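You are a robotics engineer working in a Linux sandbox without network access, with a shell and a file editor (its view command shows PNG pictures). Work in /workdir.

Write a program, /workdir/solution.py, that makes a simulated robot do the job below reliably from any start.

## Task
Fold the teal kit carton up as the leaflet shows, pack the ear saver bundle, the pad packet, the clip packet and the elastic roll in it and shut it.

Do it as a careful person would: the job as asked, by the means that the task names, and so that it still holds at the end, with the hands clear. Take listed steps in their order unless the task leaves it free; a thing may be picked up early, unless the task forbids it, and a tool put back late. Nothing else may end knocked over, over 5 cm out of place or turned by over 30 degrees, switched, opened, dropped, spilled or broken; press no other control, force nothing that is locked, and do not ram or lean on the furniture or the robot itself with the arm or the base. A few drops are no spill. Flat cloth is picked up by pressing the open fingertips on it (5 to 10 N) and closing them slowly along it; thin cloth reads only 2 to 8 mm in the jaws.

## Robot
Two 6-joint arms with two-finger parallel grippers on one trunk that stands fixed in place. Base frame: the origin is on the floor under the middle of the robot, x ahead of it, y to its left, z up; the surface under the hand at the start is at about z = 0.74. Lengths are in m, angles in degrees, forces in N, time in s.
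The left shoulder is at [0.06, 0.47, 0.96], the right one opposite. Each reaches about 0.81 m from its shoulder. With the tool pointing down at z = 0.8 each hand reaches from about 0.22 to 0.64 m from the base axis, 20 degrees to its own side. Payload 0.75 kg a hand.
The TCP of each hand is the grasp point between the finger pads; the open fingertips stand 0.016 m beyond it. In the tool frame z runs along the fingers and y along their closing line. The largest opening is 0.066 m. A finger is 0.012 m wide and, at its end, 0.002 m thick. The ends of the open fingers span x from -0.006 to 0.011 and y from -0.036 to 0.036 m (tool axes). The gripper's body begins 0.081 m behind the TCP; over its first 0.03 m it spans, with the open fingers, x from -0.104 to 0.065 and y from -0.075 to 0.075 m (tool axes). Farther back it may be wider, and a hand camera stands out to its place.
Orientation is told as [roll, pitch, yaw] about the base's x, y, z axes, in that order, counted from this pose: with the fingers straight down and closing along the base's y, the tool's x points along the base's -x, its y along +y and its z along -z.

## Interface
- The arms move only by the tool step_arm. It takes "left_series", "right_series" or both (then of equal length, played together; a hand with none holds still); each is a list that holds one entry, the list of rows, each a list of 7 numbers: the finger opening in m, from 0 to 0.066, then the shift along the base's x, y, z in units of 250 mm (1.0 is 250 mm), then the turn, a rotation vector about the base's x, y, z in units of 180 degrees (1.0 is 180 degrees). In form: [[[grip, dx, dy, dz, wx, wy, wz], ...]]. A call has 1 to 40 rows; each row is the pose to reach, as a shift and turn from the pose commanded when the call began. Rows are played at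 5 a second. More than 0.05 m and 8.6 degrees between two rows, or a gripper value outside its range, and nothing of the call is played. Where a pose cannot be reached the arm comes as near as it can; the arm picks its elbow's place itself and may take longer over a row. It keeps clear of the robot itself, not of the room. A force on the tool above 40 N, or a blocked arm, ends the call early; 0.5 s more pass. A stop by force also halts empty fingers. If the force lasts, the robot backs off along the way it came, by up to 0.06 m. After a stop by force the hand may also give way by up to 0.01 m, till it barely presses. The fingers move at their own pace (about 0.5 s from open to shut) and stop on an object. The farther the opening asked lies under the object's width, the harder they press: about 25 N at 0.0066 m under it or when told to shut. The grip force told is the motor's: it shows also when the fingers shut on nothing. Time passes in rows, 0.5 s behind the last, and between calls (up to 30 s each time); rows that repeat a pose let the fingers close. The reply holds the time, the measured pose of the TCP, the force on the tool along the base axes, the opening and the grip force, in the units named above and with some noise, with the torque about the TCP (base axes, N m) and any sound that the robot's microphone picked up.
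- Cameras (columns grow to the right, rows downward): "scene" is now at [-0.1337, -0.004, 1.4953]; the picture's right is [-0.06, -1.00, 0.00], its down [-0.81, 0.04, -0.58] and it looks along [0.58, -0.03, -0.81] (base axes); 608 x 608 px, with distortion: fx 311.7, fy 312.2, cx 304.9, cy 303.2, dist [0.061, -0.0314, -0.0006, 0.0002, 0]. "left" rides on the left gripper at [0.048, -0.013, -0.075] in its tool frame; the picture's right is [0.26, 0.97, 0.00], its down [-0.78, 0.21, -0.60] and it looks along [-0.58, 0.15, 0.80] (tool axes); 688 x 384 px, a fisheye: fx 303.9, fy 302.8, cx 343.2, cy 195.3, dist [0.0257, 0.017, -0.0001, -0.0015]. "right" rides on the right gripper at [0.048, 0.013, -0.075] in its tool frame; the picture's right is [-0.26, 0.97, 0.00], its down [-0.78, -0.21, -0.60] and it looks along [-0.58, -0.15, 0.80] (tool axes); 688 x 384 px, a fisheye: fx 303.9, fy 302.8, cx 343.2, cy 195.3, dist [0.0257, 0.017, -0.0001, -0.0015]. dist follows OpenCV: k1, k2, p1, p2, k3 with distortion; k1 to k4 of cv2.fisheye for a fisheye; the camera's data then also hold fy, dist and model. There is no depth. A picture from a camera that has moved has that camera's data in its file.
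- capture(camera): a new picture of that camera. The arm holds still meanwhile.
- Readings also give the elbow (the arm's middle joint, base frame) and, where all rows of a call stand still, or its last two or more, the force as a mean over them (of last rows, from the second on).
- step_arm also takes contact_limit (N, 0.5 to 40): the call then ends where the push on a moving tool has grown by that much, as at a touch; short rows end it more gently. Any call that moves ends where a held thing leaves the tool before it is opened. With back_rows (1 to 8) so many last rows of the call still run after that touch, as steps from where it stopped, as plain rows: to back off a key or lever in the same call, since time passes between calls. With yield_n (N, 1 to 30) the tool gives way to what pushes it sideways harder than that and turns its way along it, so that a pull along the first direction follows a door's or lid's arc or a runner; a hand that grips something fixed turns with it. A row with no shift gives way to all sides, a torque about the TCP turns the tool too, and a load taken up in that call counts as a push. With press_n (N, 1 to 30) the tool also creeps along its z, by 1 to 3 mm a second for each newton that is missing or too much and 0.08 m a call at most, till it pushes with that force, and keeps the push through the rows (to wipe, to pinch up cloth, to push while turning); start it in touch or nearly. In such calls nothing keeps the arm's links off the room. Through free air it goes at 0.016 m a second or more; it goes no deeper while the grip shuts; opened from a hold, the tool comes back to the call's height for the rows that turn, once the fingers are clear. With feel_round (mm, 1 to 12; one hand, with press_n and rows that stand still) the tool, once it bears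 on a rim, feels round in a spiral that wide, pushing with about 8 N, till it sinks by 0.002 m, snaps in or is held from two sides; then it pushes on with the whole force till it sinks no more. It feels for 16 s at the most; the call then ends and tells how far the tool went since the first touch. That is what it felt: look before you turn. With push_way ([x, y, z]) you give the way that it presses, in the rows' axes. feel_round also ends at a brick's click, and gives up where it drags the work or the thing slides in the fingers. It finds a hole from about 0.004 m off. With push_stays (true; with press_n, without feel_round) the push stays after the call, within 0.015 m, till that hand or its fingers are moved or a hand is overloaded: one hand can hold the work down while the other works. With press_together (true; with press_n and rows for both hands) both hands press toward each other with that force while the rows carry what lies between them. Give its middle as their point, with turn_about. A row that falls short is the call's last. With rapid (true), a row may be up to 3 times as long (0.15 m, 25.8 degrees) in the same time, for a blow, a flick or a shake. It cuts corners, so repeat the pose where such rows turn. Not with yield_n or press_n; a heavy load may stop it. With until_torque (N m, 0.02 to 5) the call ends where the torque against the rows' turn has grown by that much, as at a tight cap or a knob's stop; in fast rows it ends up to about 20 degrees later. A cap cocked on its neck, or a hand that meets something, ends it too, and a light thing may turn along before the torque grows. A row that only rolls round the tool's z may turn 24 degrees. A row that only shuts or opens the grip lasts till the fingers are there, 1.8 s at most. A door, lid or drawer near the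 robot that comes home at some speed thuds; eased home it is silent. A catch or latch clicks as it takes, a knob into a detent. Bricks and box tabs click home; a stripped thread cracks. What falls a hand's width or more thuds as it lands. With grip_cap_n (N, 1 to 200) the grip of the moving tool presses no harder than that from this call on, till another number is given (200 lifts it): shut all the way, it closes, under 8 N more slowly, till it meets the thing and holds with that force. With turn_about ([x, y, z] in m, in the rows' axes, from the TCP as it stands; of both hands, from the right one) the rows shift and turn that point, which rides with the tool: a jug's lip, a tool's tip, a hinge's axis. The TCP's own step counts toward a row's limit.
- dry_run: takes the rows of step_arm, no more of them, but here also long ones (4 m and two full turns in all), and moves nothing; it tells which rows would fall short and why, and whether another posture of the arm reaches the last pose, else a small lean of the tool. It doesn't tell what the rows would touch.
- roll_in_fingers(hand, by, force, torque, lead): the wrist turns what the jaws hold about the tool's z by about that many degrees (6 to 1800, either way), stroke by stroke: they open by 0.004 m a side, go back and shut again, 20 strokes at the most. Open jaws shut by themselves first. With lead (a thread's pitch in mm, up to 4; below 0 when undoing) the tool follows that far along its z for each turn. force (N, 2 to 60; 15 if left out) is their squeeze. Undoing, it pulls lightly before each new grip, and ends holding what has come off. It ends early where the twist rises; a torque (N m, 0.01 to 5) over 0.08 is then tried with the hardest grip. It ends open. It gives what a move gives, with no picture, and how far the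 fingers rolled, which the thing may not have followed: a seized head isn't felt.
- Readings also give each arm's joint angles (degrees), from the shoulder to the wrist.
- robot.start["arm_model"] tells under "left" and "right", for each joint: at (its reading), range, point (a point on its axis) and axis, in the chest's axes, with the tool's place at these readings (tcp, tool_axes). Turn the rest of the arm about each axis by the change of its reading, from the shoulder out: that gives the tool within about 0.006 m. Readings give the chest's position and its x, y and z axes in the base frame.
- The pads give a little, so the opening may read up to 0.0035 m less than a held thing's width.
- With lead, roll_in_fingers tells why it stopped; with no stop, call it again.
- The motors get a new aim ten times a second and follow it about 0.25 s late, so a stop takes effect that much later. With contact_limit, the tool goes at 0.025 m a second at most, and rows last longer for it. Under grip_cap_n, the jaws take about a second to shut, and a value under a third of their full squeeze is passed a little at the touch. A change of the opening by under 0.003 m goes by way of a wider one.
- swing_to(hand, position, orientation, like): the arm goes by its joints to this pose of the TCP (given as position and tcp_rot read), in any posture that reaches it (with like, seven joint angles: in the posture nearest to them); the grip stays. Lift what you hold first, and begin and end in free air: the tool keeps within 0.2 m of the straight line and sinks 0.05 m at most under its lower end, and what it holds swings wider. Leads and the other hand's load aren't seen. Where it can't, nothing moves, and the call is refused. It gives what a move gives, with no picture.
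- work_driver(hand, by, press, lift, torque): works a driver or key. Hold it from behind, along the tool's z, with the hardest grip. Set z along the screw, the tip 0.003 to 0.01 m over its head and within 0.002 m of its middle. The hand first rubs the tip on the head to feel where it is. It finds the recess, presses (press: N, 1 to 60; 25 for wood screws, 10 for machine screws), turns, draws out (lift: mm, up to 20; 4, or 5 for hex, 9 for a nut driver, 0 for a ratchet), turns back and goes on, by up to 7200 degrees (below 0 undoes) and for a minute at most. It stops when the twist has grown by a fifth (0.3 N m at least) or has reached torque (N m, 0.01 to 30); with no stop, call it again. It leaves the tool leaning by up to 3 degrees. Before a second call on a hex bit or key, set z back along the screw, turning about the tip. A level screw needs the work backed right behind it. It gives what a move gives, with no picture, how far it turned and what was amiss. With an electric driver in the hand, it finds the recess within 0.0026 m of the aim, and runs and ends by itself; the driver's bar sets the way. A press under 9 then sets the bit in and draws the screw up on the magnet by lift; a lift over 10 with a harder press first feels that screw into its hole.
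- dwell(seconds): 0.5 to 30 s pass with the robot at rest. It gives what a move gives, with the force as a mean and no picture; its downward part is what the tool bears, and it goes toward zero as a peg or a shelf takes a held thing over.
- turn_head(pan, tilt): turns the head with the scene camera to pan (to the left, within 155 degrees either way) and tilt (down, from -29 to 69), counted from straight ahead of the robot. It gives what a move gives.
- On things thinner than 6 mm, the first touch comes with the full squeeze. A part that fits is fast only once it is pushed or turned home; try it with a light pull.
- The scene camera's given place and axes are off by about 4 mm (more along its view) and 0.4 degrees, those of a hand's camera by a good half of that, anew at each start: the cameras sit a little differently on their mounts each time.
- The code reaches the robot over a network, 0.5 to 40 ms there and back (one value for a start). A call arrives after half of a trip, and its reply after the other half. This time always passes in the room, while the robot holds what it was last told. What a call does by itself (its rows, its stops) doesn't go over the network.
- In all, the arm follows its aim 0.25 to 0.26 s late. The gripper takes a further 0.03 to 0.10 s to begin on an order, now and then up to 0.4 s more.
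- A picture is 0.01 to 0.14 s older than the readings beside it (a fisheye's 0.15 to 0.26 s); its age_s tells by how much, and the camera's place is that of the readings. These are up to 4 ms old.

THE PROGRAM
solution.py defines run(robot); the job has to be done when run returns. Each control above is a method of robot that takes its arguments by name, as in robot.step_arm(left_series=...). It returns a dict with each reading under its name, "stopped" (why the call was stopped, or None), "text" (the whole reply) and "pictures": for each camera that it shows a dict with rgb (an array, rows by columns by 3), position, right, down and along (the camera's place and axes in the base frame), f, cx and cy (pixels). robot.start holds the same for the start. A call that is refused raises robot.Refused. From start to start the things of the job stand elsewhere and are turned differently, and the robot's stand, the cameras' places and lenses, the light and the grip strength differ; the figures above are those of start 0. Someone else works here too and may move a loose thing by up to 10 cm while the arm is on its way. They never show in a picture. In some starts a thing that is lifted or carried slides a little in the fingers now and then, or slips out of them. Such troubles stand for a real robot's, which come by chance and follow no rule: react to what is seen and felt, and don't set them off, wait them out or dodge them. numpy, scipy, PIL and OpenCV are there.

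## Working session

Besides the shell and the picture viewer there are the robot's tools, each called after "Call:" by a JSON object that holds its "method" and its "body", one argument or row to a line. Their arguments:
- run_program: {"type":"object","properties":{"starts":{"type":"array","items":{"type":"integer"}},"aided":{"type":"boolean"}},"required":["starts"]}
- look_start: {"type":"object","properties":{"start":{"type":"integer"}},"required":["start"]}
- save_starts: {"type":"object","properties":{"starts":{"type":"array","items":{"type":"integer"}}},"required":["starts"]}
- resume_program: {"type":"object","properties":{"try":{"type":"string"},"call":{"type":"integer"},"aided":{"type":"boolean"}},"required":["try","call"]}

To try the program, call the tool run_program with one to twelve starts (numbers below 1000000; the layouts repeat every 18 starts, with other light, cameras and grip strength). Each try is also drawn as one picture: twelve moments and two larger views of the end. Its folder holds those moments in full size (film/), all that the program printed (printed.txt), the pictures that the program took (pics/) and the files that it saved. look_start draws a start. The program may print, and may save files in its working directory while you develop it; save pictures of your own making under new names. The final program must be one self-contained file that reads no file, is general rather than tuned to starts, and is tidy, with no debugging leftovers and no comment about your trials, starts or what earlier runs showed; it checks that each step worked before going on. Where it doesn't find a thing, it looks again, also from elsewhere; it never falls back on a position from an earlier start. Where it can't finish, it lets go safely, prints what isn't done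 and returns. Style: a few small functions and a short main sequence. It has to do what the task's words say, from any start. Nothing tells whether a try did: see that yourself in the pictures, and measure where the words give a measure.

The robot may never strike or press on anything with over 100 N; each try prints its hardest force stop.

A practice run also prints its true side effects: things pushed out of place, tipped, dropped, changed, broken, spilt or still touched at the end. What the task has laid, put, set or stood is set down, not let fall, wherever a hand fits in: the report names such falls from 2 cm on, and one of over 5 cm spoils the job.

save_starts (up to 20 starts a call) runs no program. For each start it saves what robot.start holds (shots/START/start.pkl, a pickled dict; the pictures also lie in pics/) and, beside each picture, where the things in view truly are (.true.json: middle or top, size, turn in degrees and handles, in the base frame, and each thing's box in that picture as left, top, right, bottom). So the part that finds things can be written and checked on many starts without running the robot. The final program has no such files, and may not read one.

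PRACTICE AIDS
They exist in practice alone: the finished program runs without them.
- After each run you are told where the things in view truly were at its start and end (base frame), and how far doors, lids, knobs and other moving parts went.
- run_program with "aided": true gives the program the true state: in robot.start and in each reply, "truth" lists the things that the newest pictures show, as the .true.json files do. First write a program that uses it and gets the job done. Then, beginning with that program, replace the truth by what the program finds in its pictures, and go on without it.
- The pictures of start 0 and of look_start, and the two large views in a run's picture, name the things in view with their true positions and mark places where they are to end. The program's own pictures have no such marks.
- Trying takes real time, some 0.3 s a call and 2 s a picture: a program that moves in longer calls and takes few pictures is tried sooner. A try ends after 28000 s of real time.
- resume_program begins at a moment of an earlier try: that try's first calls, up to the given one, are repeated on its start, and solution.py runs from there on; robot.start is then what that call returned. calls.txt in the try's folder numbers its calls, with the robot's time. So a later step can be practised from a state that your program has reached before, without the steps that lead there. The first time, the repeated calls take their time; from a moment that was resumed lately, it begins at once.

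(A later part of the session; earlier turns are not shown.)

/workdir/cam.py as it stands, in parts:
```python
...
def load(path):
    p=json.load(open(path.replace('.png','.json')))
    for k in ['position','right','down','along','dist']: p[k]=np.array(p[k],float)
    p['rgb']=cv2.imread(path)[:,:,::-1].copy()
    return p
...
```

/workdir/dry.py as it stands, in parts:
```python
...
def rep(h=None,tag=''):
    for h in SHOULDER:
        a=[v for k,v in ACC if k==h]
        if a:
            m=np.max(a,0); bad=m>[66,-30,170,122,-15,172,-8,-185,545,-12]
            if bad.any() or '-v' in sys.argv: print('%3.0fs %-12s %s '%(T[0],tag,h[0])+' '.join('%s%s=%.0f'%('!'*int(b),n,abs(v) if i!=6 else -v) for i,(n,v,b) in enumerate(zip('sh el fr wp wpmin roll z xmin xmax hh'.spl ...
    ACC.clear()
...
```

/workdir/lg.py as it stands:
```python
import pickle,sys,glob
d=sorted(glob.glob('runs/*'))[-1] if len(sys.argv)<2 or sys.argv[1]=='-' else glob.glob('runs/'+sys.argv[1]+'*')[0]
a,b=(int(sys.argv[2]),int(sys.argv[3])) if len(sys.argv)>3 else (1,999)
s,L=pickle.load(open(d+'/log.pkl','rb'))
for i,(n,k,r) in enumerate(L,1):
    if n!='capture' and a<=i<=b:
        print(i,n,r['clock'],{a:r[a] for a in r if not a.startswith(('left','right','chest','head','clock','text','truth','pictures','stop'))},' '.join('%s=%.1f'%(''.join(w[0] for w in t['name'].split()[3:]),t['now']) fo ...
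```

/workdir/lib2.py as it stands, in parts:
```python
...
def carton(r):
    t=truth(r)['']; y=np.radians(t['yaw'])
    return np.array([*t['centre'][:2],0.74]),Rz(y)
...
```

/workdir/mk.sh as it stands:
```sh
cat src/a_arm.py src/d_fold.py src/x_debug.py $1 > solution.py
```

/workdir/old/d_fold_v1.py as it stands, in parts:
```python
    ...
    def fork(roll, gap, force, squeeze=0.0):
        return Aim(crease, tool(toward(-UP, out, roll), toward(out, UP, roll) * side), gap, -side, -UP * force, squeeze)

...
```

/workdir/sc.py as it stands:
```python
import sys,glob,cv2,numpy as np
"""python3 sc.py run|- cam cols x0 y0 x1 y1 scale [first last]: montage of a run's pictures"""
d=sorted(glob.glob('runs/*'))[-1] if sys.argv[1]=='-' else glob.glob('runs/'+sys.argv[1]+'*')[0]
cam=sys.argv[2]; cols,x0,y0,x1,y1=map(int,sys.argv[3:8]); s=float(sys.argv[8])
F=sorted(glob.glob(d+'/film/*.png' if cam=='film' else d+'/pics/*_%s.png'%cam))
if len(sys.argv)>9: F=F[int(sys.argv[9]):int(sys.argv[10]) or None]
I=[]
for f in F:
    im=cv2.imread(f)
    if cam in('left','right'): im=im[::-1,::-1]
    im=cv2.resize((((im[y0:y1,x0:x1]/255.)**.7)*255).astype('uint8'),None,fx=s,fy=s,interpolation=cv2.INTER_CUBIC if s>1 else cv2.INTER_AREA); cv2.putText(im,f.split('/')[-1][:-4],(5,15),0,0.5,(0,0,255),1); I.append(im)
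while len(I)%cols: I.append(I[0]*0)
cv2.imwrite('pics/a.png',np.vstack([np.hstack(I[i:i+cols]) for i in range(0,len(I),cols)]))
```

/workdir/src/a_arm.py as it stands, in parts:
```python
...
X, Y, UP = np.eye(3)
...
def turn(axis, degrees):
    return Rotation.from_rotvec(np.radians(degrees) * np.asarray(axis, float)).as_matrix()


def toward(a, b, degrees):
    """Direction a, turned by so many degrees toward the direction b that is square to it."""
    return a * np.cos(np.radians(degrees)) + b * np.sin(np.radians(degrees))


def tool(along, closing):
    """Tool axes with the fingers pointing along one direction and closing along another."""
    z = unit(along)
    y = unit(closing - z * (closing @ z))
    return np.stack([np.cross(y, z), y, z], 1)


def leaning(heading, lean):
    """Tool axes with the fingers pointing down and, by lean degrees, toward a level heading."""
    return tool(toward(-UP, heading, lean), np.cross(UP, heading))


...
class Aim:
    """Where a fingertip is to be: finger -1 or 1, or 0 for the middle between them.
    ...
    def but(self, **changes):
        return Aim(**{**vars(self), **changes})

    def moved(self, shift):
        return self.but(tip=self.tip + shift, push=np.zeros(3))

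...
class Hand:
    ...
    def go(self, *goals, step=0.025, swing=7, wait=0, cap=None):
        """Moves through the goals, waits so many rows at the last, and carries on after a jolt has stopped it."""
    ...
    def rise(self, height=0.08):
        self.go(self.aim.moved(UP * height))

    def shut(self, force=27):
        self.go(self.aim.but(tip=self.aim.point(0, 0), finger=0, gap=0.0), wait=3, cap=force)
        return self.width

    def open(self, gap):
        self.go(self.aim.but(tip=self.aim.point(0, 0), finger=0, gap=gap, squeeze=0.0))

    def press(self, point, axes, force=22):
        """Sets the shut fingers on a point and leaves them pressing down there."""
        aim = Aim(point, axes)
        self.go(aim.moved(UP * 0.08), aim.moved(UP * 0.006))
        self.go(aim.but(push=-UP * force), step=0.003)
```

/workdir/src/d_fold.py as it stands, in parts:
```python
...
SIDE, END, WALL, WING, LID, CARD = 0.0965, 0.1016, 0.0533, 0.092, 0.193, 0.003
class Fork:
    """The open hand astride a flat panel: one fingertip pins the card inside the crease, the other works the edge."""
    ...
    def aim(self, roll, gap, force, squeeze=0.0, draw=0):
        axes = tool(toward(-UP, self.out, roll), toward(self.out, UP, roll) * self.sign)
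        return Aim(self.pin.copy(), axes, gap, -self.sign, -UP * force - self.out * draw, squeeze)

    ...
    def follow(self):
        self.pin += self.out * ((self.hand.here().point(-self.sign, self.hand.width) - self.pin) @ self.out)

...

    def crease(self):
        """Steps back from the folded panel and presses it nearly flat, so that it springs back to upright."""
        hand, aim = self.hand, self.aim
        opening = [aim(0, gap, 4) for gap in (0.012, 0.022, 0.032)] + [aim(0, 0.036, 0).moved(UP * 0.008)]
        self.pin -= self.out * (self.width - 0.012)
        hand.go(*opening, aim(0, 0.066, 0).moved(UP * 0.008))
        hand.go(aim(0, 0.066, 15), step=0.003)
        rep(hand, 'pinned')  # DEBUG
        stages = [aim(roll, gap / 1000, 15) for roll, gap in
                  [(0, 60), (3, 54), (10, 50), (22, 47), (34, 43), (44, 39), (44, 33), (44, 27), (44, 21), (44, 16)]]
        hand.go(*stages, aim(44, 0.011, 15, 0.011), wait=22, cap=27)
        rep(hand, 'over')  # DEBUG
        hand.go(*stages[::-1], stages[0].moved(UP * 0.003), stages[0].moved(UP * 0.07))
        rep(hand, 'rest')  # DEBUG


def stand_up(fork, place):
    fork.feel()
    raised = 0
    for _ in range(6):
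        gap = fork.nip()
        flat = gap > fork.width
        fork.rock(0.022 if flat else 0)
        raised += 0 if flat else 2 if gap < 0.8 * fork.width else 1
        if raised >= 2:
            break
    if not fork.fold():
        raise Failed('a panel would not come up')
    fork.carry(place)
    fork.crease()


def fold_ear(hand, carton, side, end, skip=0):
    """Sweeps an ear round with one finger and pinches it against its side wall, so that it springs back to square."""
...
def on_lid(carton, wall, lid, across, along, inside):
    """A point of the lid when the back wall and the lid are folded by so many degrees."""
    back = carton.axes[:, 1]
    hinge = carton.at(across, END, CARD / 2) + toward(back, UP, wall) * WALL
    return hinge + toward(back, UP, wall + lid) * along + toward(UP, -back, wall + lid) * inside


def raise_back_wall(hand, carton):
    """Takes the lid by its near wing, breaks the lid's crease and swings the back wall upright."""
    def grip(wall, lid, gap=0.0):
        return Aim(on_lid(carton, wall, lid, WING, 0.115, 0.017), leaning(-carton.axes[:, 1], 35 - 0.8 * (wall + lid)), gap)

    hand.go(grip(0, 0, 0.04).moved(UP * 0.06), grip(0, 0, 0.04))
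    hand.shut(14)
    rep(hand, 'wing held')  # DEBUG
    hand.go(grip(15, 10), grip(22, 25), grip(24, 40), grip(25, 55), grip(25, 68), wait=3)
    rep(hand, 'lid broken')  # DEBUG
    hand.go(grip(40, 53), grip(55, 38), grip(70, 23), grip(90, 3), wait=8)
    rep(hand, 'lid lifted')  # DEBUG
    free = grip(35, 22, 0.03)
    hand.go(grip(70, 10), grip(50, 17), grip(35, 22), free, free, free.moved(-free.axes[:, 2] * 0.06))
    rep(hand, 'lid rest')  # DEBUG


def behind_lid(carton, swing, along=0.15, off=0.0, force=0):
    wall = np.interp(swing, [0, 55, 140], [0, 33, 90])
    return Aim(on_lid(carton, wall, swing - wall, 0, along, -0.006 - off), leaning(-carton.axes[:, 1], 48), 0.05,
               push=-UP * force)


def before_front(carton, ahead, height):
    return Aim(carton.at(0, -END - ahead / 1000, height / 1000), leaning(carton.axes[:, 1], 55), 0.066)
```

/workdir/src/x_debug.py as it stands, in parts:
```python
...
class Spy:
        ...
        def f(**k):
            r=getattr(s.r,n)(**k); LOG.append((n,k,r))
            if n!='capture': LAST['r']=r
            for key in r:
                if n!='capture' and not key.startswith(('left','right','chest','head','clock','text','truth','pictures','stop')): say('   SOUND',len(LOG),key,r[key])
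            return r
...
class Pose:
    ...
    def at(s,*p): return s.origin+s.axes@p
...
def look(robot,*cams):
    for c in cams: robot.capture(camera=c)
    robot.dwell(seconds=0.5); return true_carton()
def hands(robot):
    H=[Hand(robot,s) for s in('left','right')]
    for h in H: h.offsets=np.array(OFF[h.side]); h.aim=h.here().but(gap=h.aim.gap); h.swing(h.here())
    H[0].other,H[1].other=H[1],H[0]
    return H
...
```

View /workdir/pics/a.png

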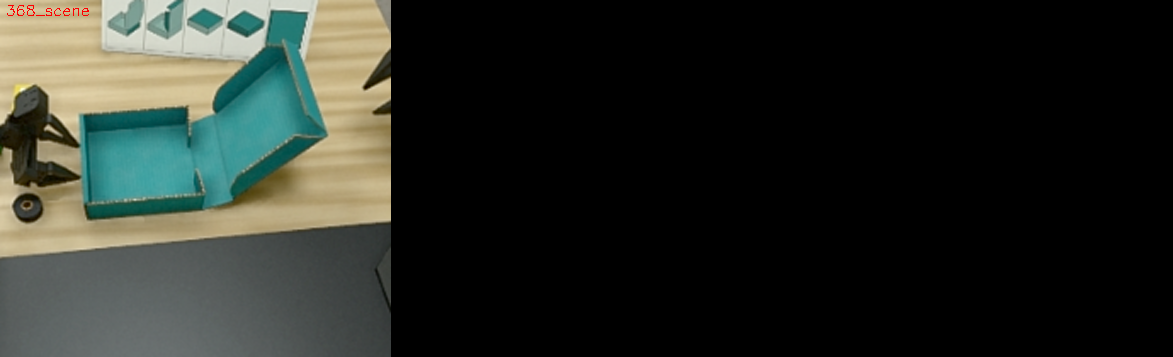

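```bash
cd /workdir && python3 -c "
import cv2; a=cv2.imread('runs/049_start7/film.png'); print(a.shape); h=a.shape[0]; cv2.imwrite('pics/a.png',a[int(h*0.58):])"; python3 lg.py - 21 34 | cut -c1-160
```

```text
(1000, 1280, 3)
21 step_arm 678.6 {} bw=58.6 fw=89.5 iw=93.8 llw=91.0 ls=91.2 l=52.2 lf=85.6 rlw=89.2 rs=91.0 wt=85.4
22 step_arm 680.5 {} bw=64.7 fw=90.5 iw=93.9 llw=90.6 ls=91.2 l=58.7 lf=85.6 rlw=86.9 rs=90.2 wt=85.3
23 step_arm 681.6 {} bw=66.0 fw=90.0 iw=93.9 llw=86.1 ls=89.5 l=58.0 lf=85.6 rlw=85.9 rs=89.7 wt=85.3
24 swing_to 682.3 {} bw=66.3 fw=89.7 iw=93.9 llw=86.0 ls=89.5 l=57.7 lf=85.6 rlw=85.8 rs=89.7 wt=85.3
25 swing_to 683.1 {} bw=66.6 fw=90.5 iw=93.9 llw=85.9 ls=89.5 l=57.6 lf=85.6 rlw=85.8 rs=89.7 wt=85.3
26 step_arm 684.3 {} bw=67.2 fw=90.1 iw=94.0 llw=85.6 ls=89.5 l=57.2 lf=85.6 rlw=85.7 rs=89.7 wt=85.1
27 step_arm 685.5 {} bw=68.6 fw=90.1 iw=94.1 llw=84.7 ls=89.2 l=56.6 lf=85.6 rlw=85.0 rs=89.4 wt=85.1
28 swing_to 686.3 {} bw=69.0 fw=89.5 iw=94.1 llw=84.6 ls=89.3 l=56.2 lf=85.6 rlw=85.0 rs=89.4 wt=85.1
29 swing_to 687.0 {} bw=69.1 fw=89.5 iw=94.1 llw=84.6 ls=89.3 l=56.2 lf=85.6 rlw=85.0 rs=89.4 wt=85.1
30 step_arm 688.2 {} bw=69.6 fw=90.4 iw=94.2 llw=84.7 ls=89.3 l=56.2 lf=85.6 rlw=85.0 rs=89.4 wt=85.0
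31 step_arm 689.4 {} bw=70.8 fw=89.5 iw=94.2 llw=85.1 ls=89.4 l=56.1 lf=85.6 rlw=85.2 rs=89.4 wt=85.0
32 swing_to 690.2 {} bw=71.2 fw=89.5 iw=94.2 llw=85.1 ls=89.4 l=55.9 lf=85.6 rlw=85.3 rs=89.4 wt=85.0
33 swing_to 690.9 {} bw=71.4 fw=89.5 iw=94.2 llw=85.1 ls=89.4 l=55.7 lf=85.6 rlw=85.3 rs=89.4 wt=85.0
34 step_arm 692.0 {} bw=71.8 fw=89.5 iw=94.2 llw=85.1 ls=89.4 l=55.8 lf=85.6 rlw=85.3 rs=89.4 wt=84.9
```

View /workdir/pics/a.png

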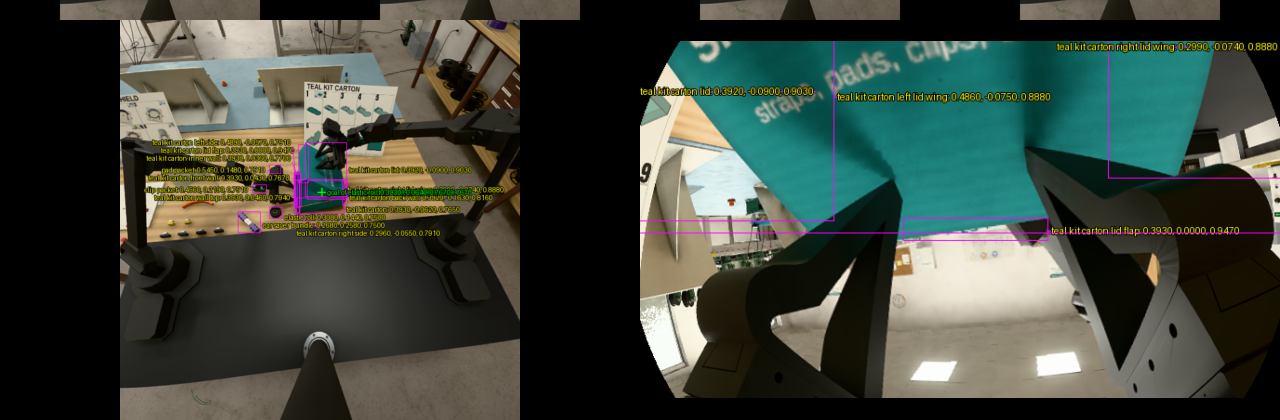

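```bash
cd /workdir && python3 - <<'E'
s=open('src/d_fold.py').read()
a=s.index('def raise_back_wall'); b=s.index('def behind_lid')
s=s[:a]+'''def raise_back_wall(hand, carton):
    """Takes the lid by its near wing and swings it upright, drawn taut so that only the back wall's crease bends."""
    back = carton.axes[:, 1]

    def grip(swing, gap=0.0):
        return Aim(on_lid(carton, swing, 0, WING, 0.115, 0.017), leaning(-back, 35 - 0.8 * swing), gap,
                   push=toward(back, UP, swing) * (0 if gap else 2))

    hand.go(grip(0, 0.04).moved(UP * 0.06), grip(0, 0.04))
    hand.shut(14)
    rep(hand, 'wing held')  # DEBUG
    hand.go(*[grip(swing) for swing in range(10, 91, 10)], wait=20)
    rep(hand, 'lid lifted')  # DEBUG
    free = grip(36, 0.03)
    hand.go(*[grip(swing) for swing in (78, 64, 50, 36)], free, free, free.moved(-free.axes[:, 2] * 0.06))
    rep(hand, 'lid rest')  # DEBUG


'''+s[b:]
s=s.replace('[0, 55, 140], [0, 33, 90]','[0, 80, 104], [0, 75, 90]').replace('along=0.15, off','along=0.14, off')
open('src/d_fold.py','w').write(s)
E
cat > m2.py <<'E'
def main(robot):
    left,right=hands(robot); c=look(robot,'left'); left.open(0.036); left.rise(0.06)
    left.go(before_front(c,40,90),before_front(c,7,40)); rep(left,'stop')
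    right.go(behind_lid(c,25,0.25,0.03),behind_lid(c,22,0.23,0.03),behind_lid(c,22,0.16,0.02),behind_lid(c,35,0.16),behind_lid(c,50,0.16)); rep(right,'behind')
    for s in (75,100,120,135,148,161):
        right.go(behind_lid(c,s-10),behind_lid(c,s),step=0.015); rep(right,'swing %d'%s)
    look(robot,'scene','left'); rep(right)
    left.go(before_front(c,14,45),before_front(c,14,84),before_front(c,-12,84),step=0.008); rep(left,'tuck')
    look(robot,'scene','left'); rep(right)
    right.go(behind_lid(c,169),step=0.006); rep(right,'169')
    left.go(before_front(c,30,84)); rep(left)
    right.go(behind_lid(c,175),step=0.006); rep(right,'175')
    right.go(behind_lid(c,181,force=6),step=0.004,wait=5); rep(right,'shut')
    look(robot,'scene','left'); rep(right)
    right.rise(); look(robot,'scene'); rep(right); robot.dwell(seconds=5); rep(right)
E
sh mk.sh m2.py && python3 dry.py .374 -.058 180
```

```text
time 37
```

Call:
{"method": "resume_program", "body": {
  "try": "047_start7",
  "call": 307,
  "aided": true
}}

```text
start 7: the program ran to its end; ended at 720 s after 32 calls; force stops 0; side effects: kit box lid is still touched; picture: runs/050_start7/film.png
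truly, at the start (base frame, m): teal kit carton middle [0.392, -0.112, 0.741], turned 157.0 degrees; ear saver bundle middle [0.268, 0.258, 0.75], turned 41.0 degrees; teal kit carton inside top [0.392, -0.113, 0.743], turned 157.0 degrees; pad packet middle [0.545, 0.148, 0.751], turned -6.0 degrees; clip packet middle [0.456, 0.219, 0.751], turned -101.0 degrees; elastic roll middle [0.308, 0.144, 0.75], turned 180.0 degrees; teal kit carton right side middle [0.279, -0.064, 0.741], turned to 0.0 degrees (shut 90.0, open 0.0); teal kit carton right front ear middle [0.329, 0.054, 0.741], turned to -0.0 degrees (shut 90.0, open 0.0); shield visor middle [0.499, 0.49, 0.82], turned -93.0 degrees; wide pad middle [0.245, 0.38, 0.749], turned -85.0 degrees; teal kit carton front wall middle [0.442, 0.006, 0.741], turned to -0.0 degrees (shut 90.0, open 0.0); chin guard middle [0.391, 0.49, 0.747], turned -88.0 degrees; teal kit carton right back ear middle [0.229, -0.182, 0.741], turned to 0.0 degrees (shut 90.0, open 0.0); teal kit carton wall top middle [0.454, 0.034, 0.741], turned to -0.0 degrees (shut 90.0, open 0.0); wide pad middle [0.245, 0.45, 0.749], turned -88.0 degrees; teal kit carton inner wall middle [0.465, 0.061, 0.741], turned to 0.0 degrees (shut 90.0, open 0.0)
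truly, at the end (base frame, m): teal kit carton middle [0.374, -0.053, 0.741], turned 179.0 degrees; ear saver bundle middle [0.268, 0.258, 0.75], turned 41.0 degrees; teal kit carton inside top [0.374, -0.055, 0.743], turned 179.0 degrees; pad packet middle [0.545, 0.148, 0.751], turned -6.0 degrees; clip packet middle [0.456, 0.219, 0.751], turned -101.0 degrees; elastic roll middle [0.308, 0.144, 0.75], turned 180.0 degrees; teal kit carton lid flap middle [0.375, 0.018, 0.869], turned to 91.6 degrees (shut 90.0, open 0.0); teal kit carton wall top middle [0.376, 0.045, 0.795], turned to 84.7 degrees (shut 90.0, open 0.0); teal kit carton lid middle [0.374, -0.076, 0.841], turned to 66.6 degrees (shut 90.0, open 0.0); teal kit carton front wall middle [0.376, 0.048, 0.768], turned to 89.5 degrees (shut 90.0, open 0.0); teal kit carton inner wall middle [0.376, 0.041, 0.769], turned to 94.5 degrees (shut 90.0, open 0.0); teal kit carton left lid wing middle [0.466, -0.064, 0.825], turned to 90.9 degrees (shut 90.0, open 0.0); teal kit carton right lid wing middle [0.282, -0.061, 0.825], turned to 89.8 degrees (shut 90.0, open 0.0); teal kit carton left side middle [0.47, -0.055, 0.768], turned to 91.2 degrees (shut 90.0, open 0.0); teal kit carton right side middle [0.278, -0.052, 0.768], turned to 91.0 degrees (shut 90.0, open 0.0); teal kit carton back wall middle [0.373, -0.158, 0.768], turned to 84.2 degrees (shut 90.0, open 0.0)
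truly, parts that move: teal kit carton right side turns from 90 (shut) to 0 (open) degrees: 0 at the start, 0 to 91 on the way, 91 at the end; teal kit carton right front ear turns from 90 (shut) to 0 (open) degrees: -0 at the start, -0 to -0 on the way, -0 at the end; teal kit carton front wall turns from 90 (shut) to 0 (open) degrees: -0 at the start, -0 to 89.6 on the way, 89.5 at the end; teal kit carton right back ear turns from 90 (shut) to 0 (open) degrees: 0 at the start, 0 to 94.2 on the way, 94.1 at the end; teal kit carton wall top turns from 90 (shut) to 0 (open) degrees: -0 at the start, -0 to 85.6 on the way, 84.7 at the end; teal kit carton inner wall turns from 90 (shut) to 0 (open) degrees: 0 at the start, 0 to 94.9 on the way, 94.5 at the end; teal kit carton lid flap turns from 90 (shut) to 0 (open) degrees: 91.1 at the start, 91.1 to 110.4 on the way, 91.6 at the end; teal kit carton left side turns from 90 (shut) to 0 (open) degrees: 91.2 at the start, 91.2 to 91.2 on the way, 91.2 at the end
```

```bash
cd /workdir && D=$(ls -d runs/*|tail -1); cat $D/out.txt; python3 sc.py - scene 4 220 170 420 380 1.5
```

```text
7 stop l e-1,1,-0 F-3,1,1 g66.0/0 wt=85 fw=90 iw=94 lf=91 ls=91 l=-2 rs=91 rlw=90 llw=91 lbe=94 C374,-58,741/180/0
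8 behind r e-0,-1,-0 F3,-1,-1 g49.7/0 l=1 bw=49 
9 swing 75 r e1,-1,1 F2,-0,-1 g49.7/0 l=4 bw=69 C373,-55,741/180/0
10 swing 100 r e1,-1,-1 F-1,-2,-1 g49.7/0 l=7 bw=90 C373,-55,742/180/0
11 swing 120 r e1,-2,-1 F-2,-2,-1 g49.7/0 l=26 C373,-55,741/179/0
12 swing 135 r e1,-1,0 F-5,-5,-1 g49.9/0 l=41 C373,-55,741/180/0
13 swing 148 r e1,-1,0 F-6,-4,-2 g49.7/0 l=55 C374,-55,741/180/0
14 swing 161 r e1,-0,1 F1,1,0 g49.7/0 l=70 
17  r e1,-0,1 F1,1,0 g49.7/0 
18 tuck l e-0,2,-2 F-1,3,-2 g66.0/0 lf=104 C374,-55,741/179/0
21  r e1,-0,1 F1,1,0 g49.7/0 rbe=94 
22 169 r e3,-1,3 F4,1,1 g49.9/0 lf=110 l=78 C374,-57,741/179/0
23  l e0,-0,-1 F1,-1,-2 g66.0/0 lf=96 
24 175 r e1,-1,0 F-1,-3,-2 g49.7/0 l=85 lf=94 C374,-56,741/179/0
25 shut r e1,0,0 F3,2,3 g49.7/0 l=91 lf=92 
28  r e1,0,0 F3,2,3 g49.7/0 
31  r e0,1,-0 F4,1,-2 g49.7/0 l=67 bw=84 C374,-53,741/179/0
32  r e0,1,-0 F4,1,-2 g49.7/0 
```

View /workdir/pics/a.png

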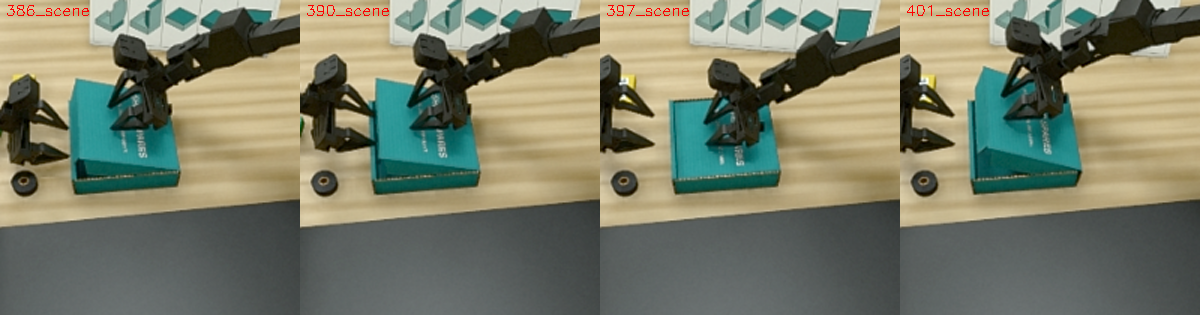

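```bash
cd /workdir && python3 - <<'E'
s=open('src/d_fold.py').read()
a=s.index('def behind_lid')
s=s[:a]+'''def behind_lid(carton, wall, lid, along=0.054, lean=None):
    """The open right hand with its upper finger on the lid and, unless a lean is given, its lower on the back wall."""
    back = carton.axes[:, 1]
    lean = lean or np.degrees(np.arccos(along * np.sin(np.radians(lid)) / 0.066 + 0.03))
    axes = tool(toward(-UP, -back, lean), toward(back, -UP, lean) * ROLL)
    return Aim(on_lid(carton, wall, lid, 0, along, -CARD / 2), axes, 0.066, -ROLL)
ROLL=-1

def before_front(carton, ahead, height, down=0):
    return Aim(carton.at(0, -END - ahead / 1000, height / 1000), leaning(carton.axes[:, 1], 55), 0.066, push=-UP * down)
'''
open('src/d_fold.py','w').write(s)
E
cat > m2.py <<'E'
def main(robot):
    left,right=hands(robot); right.go(*[right.aim.but(gap=g) for g in(.015,.03,.045)]); right.rise(0.07); c=look(robot,'right'); rep(right)
    stand_up(Fork(right,c,(-0.092,0.235),-X,0.0448),Pose(0.38,-0.06,180)); c=look(robot,'right')
    left.press(c.at(0,-0.045,CARD),tool(toward(-UP,c.axes[:,1],15),-c.axes[:,1])); rep(left,'hold')
    for side in (-1,1): fold_ear(right,c,side,1,3)
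    left.rise(0.07); left.press(c.at(-0.045,-0.04,CARD),tool(toward(-UP,c.axes[:,1],15),-c.axes[:,1]));c=look(robot,'right')
    raise_back_wall(right,c)
    right.go(Aim(c.at(0.09,0.28,0.25),leaning(Y,10)),behind_lid(c,40,0,0.27,35),behind_lid(c,18,0,0.24,45)); rep(right,'behind')
    left.rise(0.08); left.go(before_front(c,40,90),before_front(c,9,40)); c=look(robot,'scene'); rep(left,'stop')
    right.go(behind_lid(c,18,0,0.15,50),behind_lid(c,35,0,0.15,58),behind_lid(c,55,0,0.14,66),behind_lid(c,70,2,0.1,66),behind_lid(c,80,3,lean=66)); rep(right,'80')
    right.go(behind_lid(c,90,8,lean=66),behind_lid(c,90,22,lean=66),step=0.008); rep(right,'112')
    for s in (35,50,68):
        right.go(behind_lid(c,90,s-7),behind_lid(c,90,s),step=0.006); rep(right,'lid %d'%s)
    look(robot,'scene','left'); rep(right)
    left.go(before_front(c,24,50),before_front(c,24,103)); left.go(before_front(c,-17,103),step=0.006); rep(left,'tuck')
    look(robot,'scene','left'); rep(right)
    left.go(before_front(c,-12,85),before_front(c,-9,67),step=0.006); rep(left,'dragged')
    right.go(behind_lid(c,90,81),step=0.006); rep(right,'81')
    left.go(before_front(c,20,70),before_front(c,20,115),before_front(c,-28,115),before_front(c,-28,75)); rep(left)
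    left.go(before_front(c,-28,57,4),step=0.005,wait=25); rep(left,'shut')
    look(robot,'scene','left'); rep(right)
    right.go(right.aim.moved(-right.aim.axes[:,2]*0.12)); left.go(before_front(c,-28,90),before_front(c,60,130)); look(robot,'scene','left'); rep(right); robot.dwell(seconds=20); rep(right)
E
sh mk.sh m2.py && python3 dry.py .393 -.05 179
```

```text
time 152
```

Call:
{"method": "resume_program", "body": {
  "try": "045_start7",
  "call": 251,
  "aided": true
}}

```text
start 7: the program ran to its end; ended at 716 s after 75 calls; force stops 3, the hardest at 43 N; side effects: kit box lid is still touched; picture: runs/051_start7/film.png
truly, at the start (base frame, m): teal kit carton middle [0.392, -0.112, 0.741], turned 157.0 degrees; ear saver bundle middle [0.268, 0.258, 0.75], turned 41.0 degrees; teal kit carton inside top [0.392, -0.113, 0.743], turned 157.0 degrees; pad packet middle [0.545, 0.148, 0.751], turned -6.0 degrees; clip packet middle [0.456, 0.219, 0.751], turned -101.0 degrees; elastic roll middle [0.308, 0.144, 0.75], turned 180.0 degrees; teal kit carton right side middle [0.279, -0.064, 0.741], turned to 0.0 degrees (shut 90.0, open 0.0); teal kit carton right front ear middle [0.329, 0.054, 0.741], turned to -0.0 degrees (shut 90.0, open 0.0); shield visor middle [0.499, 0.49, 0.82], turned -93.0 degrees; wide pad middle [0.245, 0.38, 0.749], turned -85.0 degrees; teal kit carton front wall middle [0.442, 0.006, 0.741], turned to -0.0 degrees (shut 90.0, open 0.0); chin guard middle [0.391, 0.49, 0.747], turned -88.0 degrees; teal kit carton right back ear middle [0.229, -0.182, 0.741], turned to 0.0 degrees (shut 90.0, open 0.0); teal kit carton wall top middle [0.454, 0.034, 0.741], turned to -0.0 degrees (shut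 90.0, open 0.0); wide pad middle [0.245, 0.45, 0.749], turned -88.0 degrees; teal kit carton inner wall middle [0.465, 0.061, 0.741], turned to 0.0 degrees (shut 90.0, open 0.0)
truly, at the end (base frame, m): teal kit carton middle [0.373, 0.037, 0.741], turned -180.0 degrees; ear saver bundle middle [0.268, 0.258, 0.75], turned 41.0 degrees; teal kit carton inside top [0.373, 0.035, 0.743], turned -180.0 degrees; pad packet middle [0.545, 0.148, 0.751], turned -6.0 degrees; elastic roll middle [0.307, 0.164, 0.75], turned 172.0 degrees; teal kit carton lid middle [0.374, -0.134, 0.872], turned to 20.1 degrees (shut 90.0, open 0.0); teal kit carton wall top middle [0.373, 0.135, 0.795], turned to 85.1 degrees (shut 90.0, open 0.0); teal kit carton lid flap middle [0.374, -0.152, 0.976], turned to 69.3 degrees (shut 90.0, open 0.0); teal kit carton inner wall middle [0.373, 0.131, 0.769], turned to 94.1 degrees (shut 90.0, open 0.0); teal kit carton front wall middle [0.373, 0.138, 0.768], turned to 89.5 degrees (shut 90.0, open 0.0); teal kit carton right lid wing middle [0.282, -0.116, 0.883], turned to 90.1 degrees (shut 90.0, open 0.0); teal kit carton left lid wing middle [0.469, -0.116, 0.883], turned to 80.7 degrees (shut 90.0, open 0.0); teal kit carton left side middle [0.47, 0.037, 0.768], turned to 90.4 degrees (shut 90.0, open 0.0); teal kit carton right side middle [0.277, 0.036, 0.768], turned to 91.2 degrees (shut 90.0, open 0.0); teal kit carton back wall middle [0.374, -0.083, 0.762], turned to 49.0 degrees (shut 90.0, open 0.0); teal kit carton right back ear middle [0.307, -0.06, 0.767], turned to 94.2 degrees (shut 90.0, open 0.0)
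truly, parts that move: teal kit carton right side turns from 90 (shut) to 0 (open) degrees: 0 at the start, 0 to 91.3 on the way, 91.2 at the end; teal kit carton right front ear turns from 90 (shut) to 0 (open) degrees: -0 at the start, -0 to -0 on the way, -0 at the end; teal kit carton front wall turns from 90 (shut) to 0 (open) degrees: -0 at the start, -0 to 90.5 on the way, 89.5 at the end; teal kit carton right back ear turns from 90 (shut) to 0 (open) degrees: 0 at the start, 0 to 172 on the way, 94.2 at the end; teal kit carton wall top turns from 90 (shut) to 0 (open) degrees: -0 at the start, -0 to 86.9 on the way, 85.1 at the end; teal kit carton inner wall turns from 90 (shut) to 0 (open) degrees: 0 at the start, 0 to 94.1 on the way, 94.1 at the end; teal kit carton left lid wing turns from 90 (shut) to 0 (open) degrees: 0.2 at the start, 0.1 to 147.8 on the way, 80.7 at the end; teal kit carton lid turns from 90 (shut) to 0 (open) degrees: 0 at the start, -1.7 to 39.3 on the way, 20.1 at the end
```

```bash
cd /workdir && D=$(ls -d runs/*|tail -1); cat $D/out.txt; python3 sc.py - scene 4 220 170 420 380 1.5 1 0
```

```text
6  r e-0,0,-0 F1,-0,-2 g44.9/0 wt=86 lf=70 fw=90 iw=93 rlw=92 rs=90 llw=36 ls=90 C393,-48,742/179/0
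table 0.7405 card 0.7430 level -2.8
11 nip r e-4,-1,0 F-3,-1,13 g46.3/7 llw=39 lbe=59 C395,-48,742/179/0
12 top r e-6,-2,-3 F-6,-3,13 g32.4/0 llw=99 C373,-48,742/179/0
14 nip r e-4,-1,-0 F-1,0,16 g32.9/5 llw=57 C374,-48,742/178/0
15 top r e-3,-1,-3 F8,4,7 g18.5/0 llw=114 
17 face r e2,-2,1 F3,-1,9 g2.2/29 llw=131 C373,-50,742/177/0
19 carried r e-1,3,2 F-2,0,4 g1.9/29 llw=90 C378,-61,742/180/0
21 pinned r e-1,-2,-0 F4,0,13 g66.0/0 llw=71 C379,-61,742/180/0
22 over r e4,-2,5 F8,1,10 g5.3/19 llw=148 C377,-61,742/179/0
23 rest r e-1,0,-0 F3,2,-0 g59.8/0 llw=84 C373,-60,742/178/0
27 hold l e-1,2,1 F2,-1,19 g0.0/22 lfe=90 C373,-60,741/178/0
28 ear over r e-1,-2,-1 F-1,-1,0 g5.3/25 lbe=172 rbe=69 C372,-60,741/178/0
29 ear rest r e0,1,-0 F8,5,-2 g62.2/0 lbe=94 
30 ear over r e2,-3,-3 F2,2,0 g6.2/4 rbe=172 C375,-58,741/179/0
31 ear rest r e1,0,-0 F4,3,-2 g61.4/0 rbe=94 
38 wing held r e1,1,1 F0,1,-1 g2.2/15 rlw=88 C371,-53,741/179/0
39 lid lifted r e-1,-1,1 F-2,-4,-2 g2.2/14 rlw=90 l=6 bw=85 
40 lid rest r e-1,-1,-0 F-5,-3,-5 g30.2/0 l=-1 bw=28 
41 behind r e-1,-0,0 F-3,1,0 g66.0/0 
45 stop l e0,0,-0 F-4,3,-1 g66.0/0 C368,-49,742/179/0
46 80 r e0,-1,0 F-2,-2,2 g66.0/0 bw=78 l=4 C368,-48,742/179/0
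47 112 r e1,-2,-0 F1,-4,-1 g66.0/0 bw=91 l=17 C368,-47,741/178/0
48 lid 35 r e2,-2,-0 F0,-1,-1 g65.8/0 l=30 C369,-47,742/178/0
49 lid 50 r e4,-4,3 F-2,-8,3 g65.8/0 l=39 C371,-44,741/179/0
STOP 6 stopped in row 6 (right hand): the force on the tool passed its limit at 43 N (t
54 lid 68 r e17,-7,17 F-12,-25,24 g66.0/0 lbe=112 rbe=112 llw=81 C382,-39,741/180/0
57  r e17,-7,17 F-12,-25,24 g66.0/0 lbe=115 rbe=115 
59 tuck l e-1,1,-2 F-3,1,-3 g66.0/0 rbe=112 lbe=112 C377,-31,741/181/0
62  r e17,-7,17 F-12,-25,24 g66.0/0 
63 dragged l e-0,1,-1 F0,-1,-2 g66.0/0 C377,-30,741/181/0
64 81 r e2,1,2 F4,2,-0 g66.0/0 bw=65 l=21 rbe=94 lbe=94 C375,32,742/180/0
65  l e-0,-0,1 F0,2,-1 g66.0/0 bw=61 C374,36,741/180/0
66 shut l e-2,2,-4 F0,-1,0 g66.0/0 
69  r e2,1,2 F4,2,-0 g66.0/0 
74  r e-0,1,-0 F2,1,-1 g66.0/0 bw=49 C373,37,741/180/0
75  r e-0,1,-0 F2,1,-1 g66.0/0 
```

View /workdir/pics/a.png

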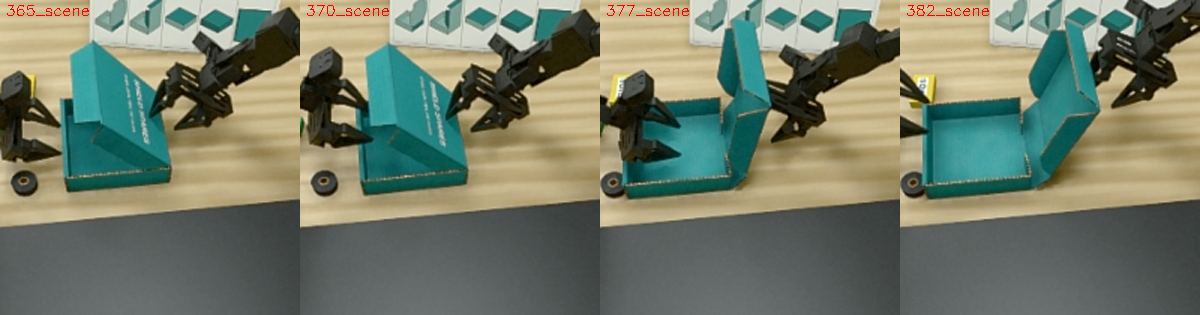

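```bash
cd /workdir && python3 - <<'E'
s=open('src/d_fold.py').read()
a=s.index('    def crease(self)'); b=s.index('def stand_up')
s=s[:a]+'''    def let_go(self):
        self.hand.go(*[self.aim(0, gap, 4) for gap in (0.012, 0.022, 0.032)], self.aim(0, 0.036, 0).moved(UP * 0.008))

    def crease(self, last_gap):
        """Steps back from the folded panel and presses it nearly flat, so that it springs back to upright."""
        hand, aim = self.hand, self.aim
        self.pin -= self.out * (self.width - 0.007)
        hand.go(aim(0, 0.066, 0).moved(UP * 0.008))
        hand.go(aim(0, 0.066, 15), step=0.003)
        rep(hand, 'pinned')  # DEBUG
        stages = [aim(roll, gap / 1000, 15) for roll, gap in [(0, 60), (3, 54), (10, 50), (22, 47), (34, 43)]]
        stages += [aim(44, gap, 15) for gap in np.linspace(0.039, last_gap, 6)]
        hand.go(*stages, wait=22, cap=14)
        rep(hand, 'over')  # DEBUG
        hand.go(*stages[::-1], stages[0].moved(UP * 0.003), stages[0].moved(UP * 0.07))
        rep(hand, 'rest')  # DEBUG


'''+s[b:]
s=s.replace('''    fork.crease()
''','''    fork.let_go()
''')
s=s.replace('''        return Aim(on_lid(carton, swing, 0, WING, 0.115, 0.017), leaning(-back, 35 - 0.8 * swing), gap,
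                   push=toward(back, UP, swing) * (0 if gap else 2))''','''        way = toward(back, UP, swing)
        return Aim(on_lid(carton, swing, 0, WING - 0.003, 0.115, 0.017), turn(way, -10) @ leaning(-back, 35 - 0.8 * swing),
                   gap, push=way * (0 if gap else 2))''')
open('src/d_fold.py','w').write(s)
m=open('m2.py').read()
a=m.index('    left,right'); b=m.index('    left.press')
m=m[:a]+'''    left,right=hands(robot); c=look(robot,'right'); f=Fork(right,c,(-0.092,0.235),-X,0.0448); f.follow(); f.let_go(); f.crease(0.0095); c=look(robot,'right')
'''+m[b:]
open('m2.py','w').write(m)
E
sh mk.sh m2.py && python3 dry.py .378 -.061 180; python3 -c "
exec(open('src/a_arm.py').read()); print(turn(Y,-10)@UP)"
```

```text
 17s over         r sh=27 el=134 fr=109 wp=44 wpmin=15 roll=91 z=24 !xmin=123 xmax=323 hh=441
 22s rest         r sh=27 el=132 fr=109 wp=44 wpmin=15 roll=91 z=24 !xmin=123 xmax=323 hh=425
time 112
[-0.17364818  0.          0.98480775]
```

Call:
{"method": "resume_program", "body": {
  "try": "051_start7",
  "call": 270,
  "aided": true
}}

```text
start 7: the program ran to its end; ended at 721 s after 61 calls; force stops 0; side effects: none; picture: runs/052_start7/film.png
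truly, at the start (base frame, m): teal kit carton middle [0.392, -0.112, 0.741], turned 157.0 degrees; ear saver bundle middle [0.268, 0.258, 0.75], turned 41.0 degrees; teal kit carton inside top [0.392, -0.113, 0.743], turned 157.0 degrees; pad packet middle [0.545, 0.148, 0.751], turned -6.0 degrees; clip packet middle [0.456, 0.219, 0.751], turned -101.0 degrees; elastic roll middle [0.308, 0.144, 0.75], turned 180.0 degrees; teal kit carton right side middle [0.279, -0.064, 0.741], turned to 0.0 degrees (shut 90.0, open 0.0); teal kit carton right front ear middle [0.329, 0.054, 0.741], turned to -0.0 degrees (shut 90.0, open 0.0); shield visor middle [0.499, 0.49, 0.82], turned -93.0 degrees; wide pad middle [0.245, 0.38, 0.749], turned -85.0 degrees; teal kit carton front wall middle [0.442, 0.006, 0.741], turned to -0.0 degrees (shut 90.0, open 0.0); chin guard middle [0.391, 0.49, 0.747], turned -88.0 degrees; teal kit carton right back ear middle [0.229, -0.182, 0.741], turned to 0.0 degrees (shut 90.0, open 0.0); teal kit carton wall top middle [0.454, 0.034, 0.741], turned to -0.0 degrees (shut 90.0, open 0.0); wide pad middle [0.245, 0.45, 0.749], turned -88.0 degrees; teal kit carton inner wall middle [0.465, 0.061, 0.741], turned to 0.0 degrees (shut 90.0, open 0.0)
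truly, at the end (base frame, m): teal kit carton middle [0.37, -0.05, 0.741], turned 179.0 degrees; ear saver bundle middle [0.268, 0.258, 0.75], turned 41.0 degrees; teal kit carton inside top [0.37, -0.052, 0.743], turned 179.0 degrees; pad packet middle [0.545, 0.148, 0.751], turned -6.0 degrees; elastic roll middle [0.308, 0.144, 0.75], turned 180.0 degrees; teal kit carton lid middle [0.369, -0.161, 0.876], turned to 54.1 degrees (shut 90.0, open 0.0); teal kit carton right lid wing middle [0.278, -0.138, 0.874], turned to 92.4 degrees (shut 90.0, open 0.0); teal kit carton wall top middle [0.372, 0.048, 0.795], turned to 85.8 degrees (shut 90.0, open 0.0); teal kit carton left lid wing middle [0.46, -0.141, 0.874], turned to 92.9 degrees (shut 90.0, open 0.0); teal kit carton lid flap middle [0.369, -0.121, 0.985], turned to 27.6 degrees (shut 90.0, open 0.0); teal kit carton front wall middle [0.372, 0.052, 0.768], turned to 89.5 degrees (shut 90.0, open 0.0); teal kit carton inner wall middle [0.372, 0.045, 0.769], turned to 93.4 degrees (shut 90.0, open 0.0); teal kit carton back wall middle [0.368, -0.169, 0.762], turned to 50.6 degrees (shut 90.0, open 0.0); teal kit carton right back ear middle [0.301, -0.148, 0.768], turned to 88.6 degrees (shut 90.0, open 0.0); teal kit carton left back ear middle [0.436, -0.149, 0.768], turned to 91.3 degrees (shut 90.0, open 0.0); teal kit carton right side middle [0.274, -0.049, 0.768], turned to 89.7 degrees (shut 90.0, open 0.0)
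truly, parts that move: teal kit carton right side turns from 90 (shut) to 0 (open) degrees: 0 at the start, 0 to 90.1 on the way, 89.7 at the end; teal kit carton right front ear turns from 90 (shut) to 0 (open) degrees: -0 at the start, -0 to 89.6 on the way, 89.6 at the end; teal kit carton front wall turns from 90 (shut) to 0 (open) degrees: -0 at the start, -0 to 89.8 on the way, 89.5 at the end; teal kit carton right back ear turns from 90 (shut) to 0 (open) degrees: 0 at the start, 0 to 172 on the way, 88.6 at the end; teal kit carton wall top turns from 90 (shut) to 0 (open) degrees: -0 at the start, -0 to 85.9 on the way, 85.8 at the end; teal kit carton inner wall turns from 90 (shut) to 0 (open) degrees: 0 at the start, 0 to 93.6 on the way, 93.4 at the end; teal kit carton lid flap turns from 90 (shut) to 0 (open) degrees: 88.1 at the start, 4.9 to 106.2 on the way, 27.6 at the end; teal kit carton lid turns from 90 (shut) to 0 (open) degrees: 0 at the start, -1.8 to 88.9 on the way, 54.1 at the end
```

```bash
cd /workdir && D=$(ls -d runs/*|tail -1); cat $D/out.txt; python3 sc.py - scene 4 220 170 420 380 1.5 1 0
```

```text
7 pinned r e-2,-2,-0 F3,0,13 g65.8/0 llw=71 wt=86 fw=90 iw=93 rfe=90 lbe=59 lf=70 rlw=92 C379,-62,742/180/0
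8 over r e1,-1,2 F4,0,10 g9.1/9 llw=160 C374,-61,742/179/0
9 rest r e-0,0,-0 F6,2,-1 g59.5/0 llw=93 rs=90 C372,-62,742/178/0
13 hold l e-1,2,1 F2,-1,19 g0.0/21 lfe=90 ls=90 C372,-62,741/178/0
STOP 25 stopped in row 23 (right hand): the held thing left the tool; the commanded pose
18 ear over r e-1,-1,-1 F-5,-2,2 g5.3/25 lbe=172 rbe=69 C371,-61,741/178/0
19 ear rest r e-2,-0,-4 F3,2,-1 g61.9/0 lbe=101 
20 ear over r e1,-2,-4 F5,1,-0 g5.3/25 rbe=172 C373,-60,741/179/0
21 ear rest r e-0,-0,-3 F1,2,-2 g62.4/0 rbe=94 
28 wing held r e-2,-0,-2 F-3,0,0 g2.2/15 rlw=99 C369,-55,741/179/0
29 lid lifted r e-1,-2,1 F-4,-10,-3 g2.2/15 l=7 bw=85 
30 lid rest r e-1,-2,-3 F3,2,1 g30.5/0 rlw=93 l=-2 
31 behind r e-2,-1,-2 F-4,2,-1 g65.5/0 bw=27 
35 stop l e-2,2,-4 F-7,4,1 g65.8/0 C366,-51,741/179/0
36 80 r e-1,-2,-2 F-1,-2,-2 g65.5/0 bw=77 l=4 C366,-48,742/179/0
37 112 r e-0,-3,-3 F-4,-4,-0 g65.8/0 bw=91 l=15 rbe=97 C367,-48,741/179/0
38 lid 35 r e1,-3,-2 F2,-3,-2 g65.5/0 l=28 rbe=99 C368,-47,741/179/0
39 lid 50 r e1,-2,-2 F-4,-5,1 g65.8/1 l=46 
40 lid 68 r e0,-2,-3 F0,0,-2 g65.5/0 l=68 
43  r e0,-2,-3 F0,0,-2 g65.5/0 
45 tuck l e0,4,-6 F-1,4,-2 g66.0/0 lf=106 
48  r e0,-2,-3 F0,0,-2 g65.5/0 
49 dragged l e0,2,-3 F1,1,-2 g65.8/0 lf=91 rbe=94 l=76 C368,-54,741/179/0
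50 81 r e2,-1,4 F1,-6,6 g65.5/0 lf=94 rbe=100 C371,-52,741/179/0
51  l e1,0,1 F-3,0,2 g65.8/0 lf=46 rbe=98 l=86 C370,-51,741/179/0
52 shut l e3,-3,10 F1,-1,9 g65.8/0 lf=5 rbe=94 l=89 
55  r e2,-1,4 F1,-6,6 g65.5/0 
60  r e-1,-0,-2 F1,2,-1 g65.5/0 l=54 lf=28 bw=51 rbe=89 lbe=91 C370,-50,741/179/0
61  r e-1,-0,-2 F1,2,-1 g65.5/0 
```

View /workdir/pics/a.png

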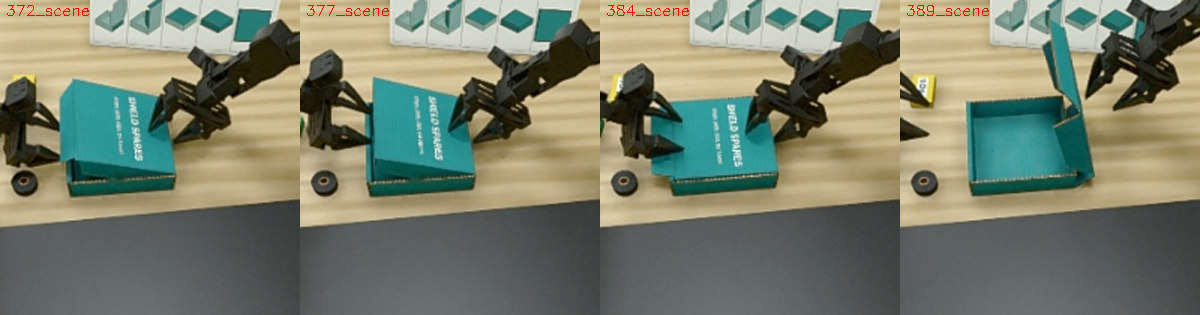

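```bash
cd /workdir && python3 - <<'E'
import pickle
s,L=pickle.load(open('runs/052_start7/log.pkl','rb'))
for i in range(12,20):
    n,k,r=L[i]; print(i+1,n,{a:b for a,b in k.items() if 'series' not in a},[a for a in k if 'series' in a],r['clock'],r['left_position'],r['right_position'],r['stopped'])
print(L[14][2]['text'][:600])
E
python3 sc.py - left 2 100 0 588 384 0.9 0 2
```

```text
13 step_arm {} ['left_series'] 603.0 [0.3725, -0.0163, 0.7577] [0.4611, -0.2994, 0.8297] None
14 step_arm {'grip_cap_n': 27} ['right_series'] 608.1 [0.372, -0.016, 0.7581] [0.4689, -0.1507, 0.7767] stopped in row 23 (right hand): the held thing left the tool; the commanded pose is now the measured one
15 swing_to {'hand': 'right', 'position': [0.47460045229722303, -0.147752028991269, 0.7907470567775509], 'orientation': [-0.10347128515140584, -37.62145216564033, 86.05162102013284]} [] 608.9 [0.372, -0.016, 0.7582] [0.4688, -0.1508, 0.7767] None
16 swing_to {'hand': 'left', 'position': [0.37692620720853337, -0.022626880717877544, 0.776177508320091], 'orientation': [-16.4044749925653, -2.8197362471211114, -2.4216699157319956]} [] 609.7 [0.3723, -0.0157, 0.7582] [0.4689, -0.1505, 0.7769] stopped (right hand): the held thing left the tool; the commanded pose is now the measured one
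17 step_arm {} ['left_series'] 612.2 [0.3725, -0.0159, 0.7577] [0.4691, -0.1503, 0.7769] None
18 step_arm {'grip_cap_n': 27} ['right_series'] 613.3 [0.3725, -0.0159, 0.7577] [0.4691, -0.1502, 0.7769] None
19 step_arm {} ['right_series'] 616.2 [0.3724, -0.0159, 0.7578] [0.4605, -0.1958, 0.8342] None
20 step_arm {'grip_cap_n': 27} ['right_series'] 622.3 [0.3736, -0.0151, 0.7577] [0.2853, -0.1407, 0.7724] None
clock: 608.9
left_position: [0.372, -0.016, 0.7582]
left_tcp_rot: [-14.7, -1.4, -2.3]
left_contact_force: [-4.6, 5.6, 0.6]
left_moment: [-0.32, -0.21, 0.05]
left_width: 0.0
left_grip_force: 20.8
left_joint angles: [54.6, 51.8, 0.0, 67.6, 10.5, 48.5, 45.9]
left_elbow: [0.2183, 0.2481, 1.0991]
right_position: [0.4688, -0.1508, 0.7767]
right_tcp_rot: [1.4, -36.7, 85.6]
right_contact_force: [2.2, 0.0, -0.5]
right_moment: [-0.02, 0.09, 0.27]
right_width: 0.0053
right_grip_force: 25.2
right_joint angles: [26.3, 40.5, 0.0, 94.7, 55.2, 39.8, -102.2]
right_elbow: [0.2747, -0.364, 1.15]
chest position: 
```

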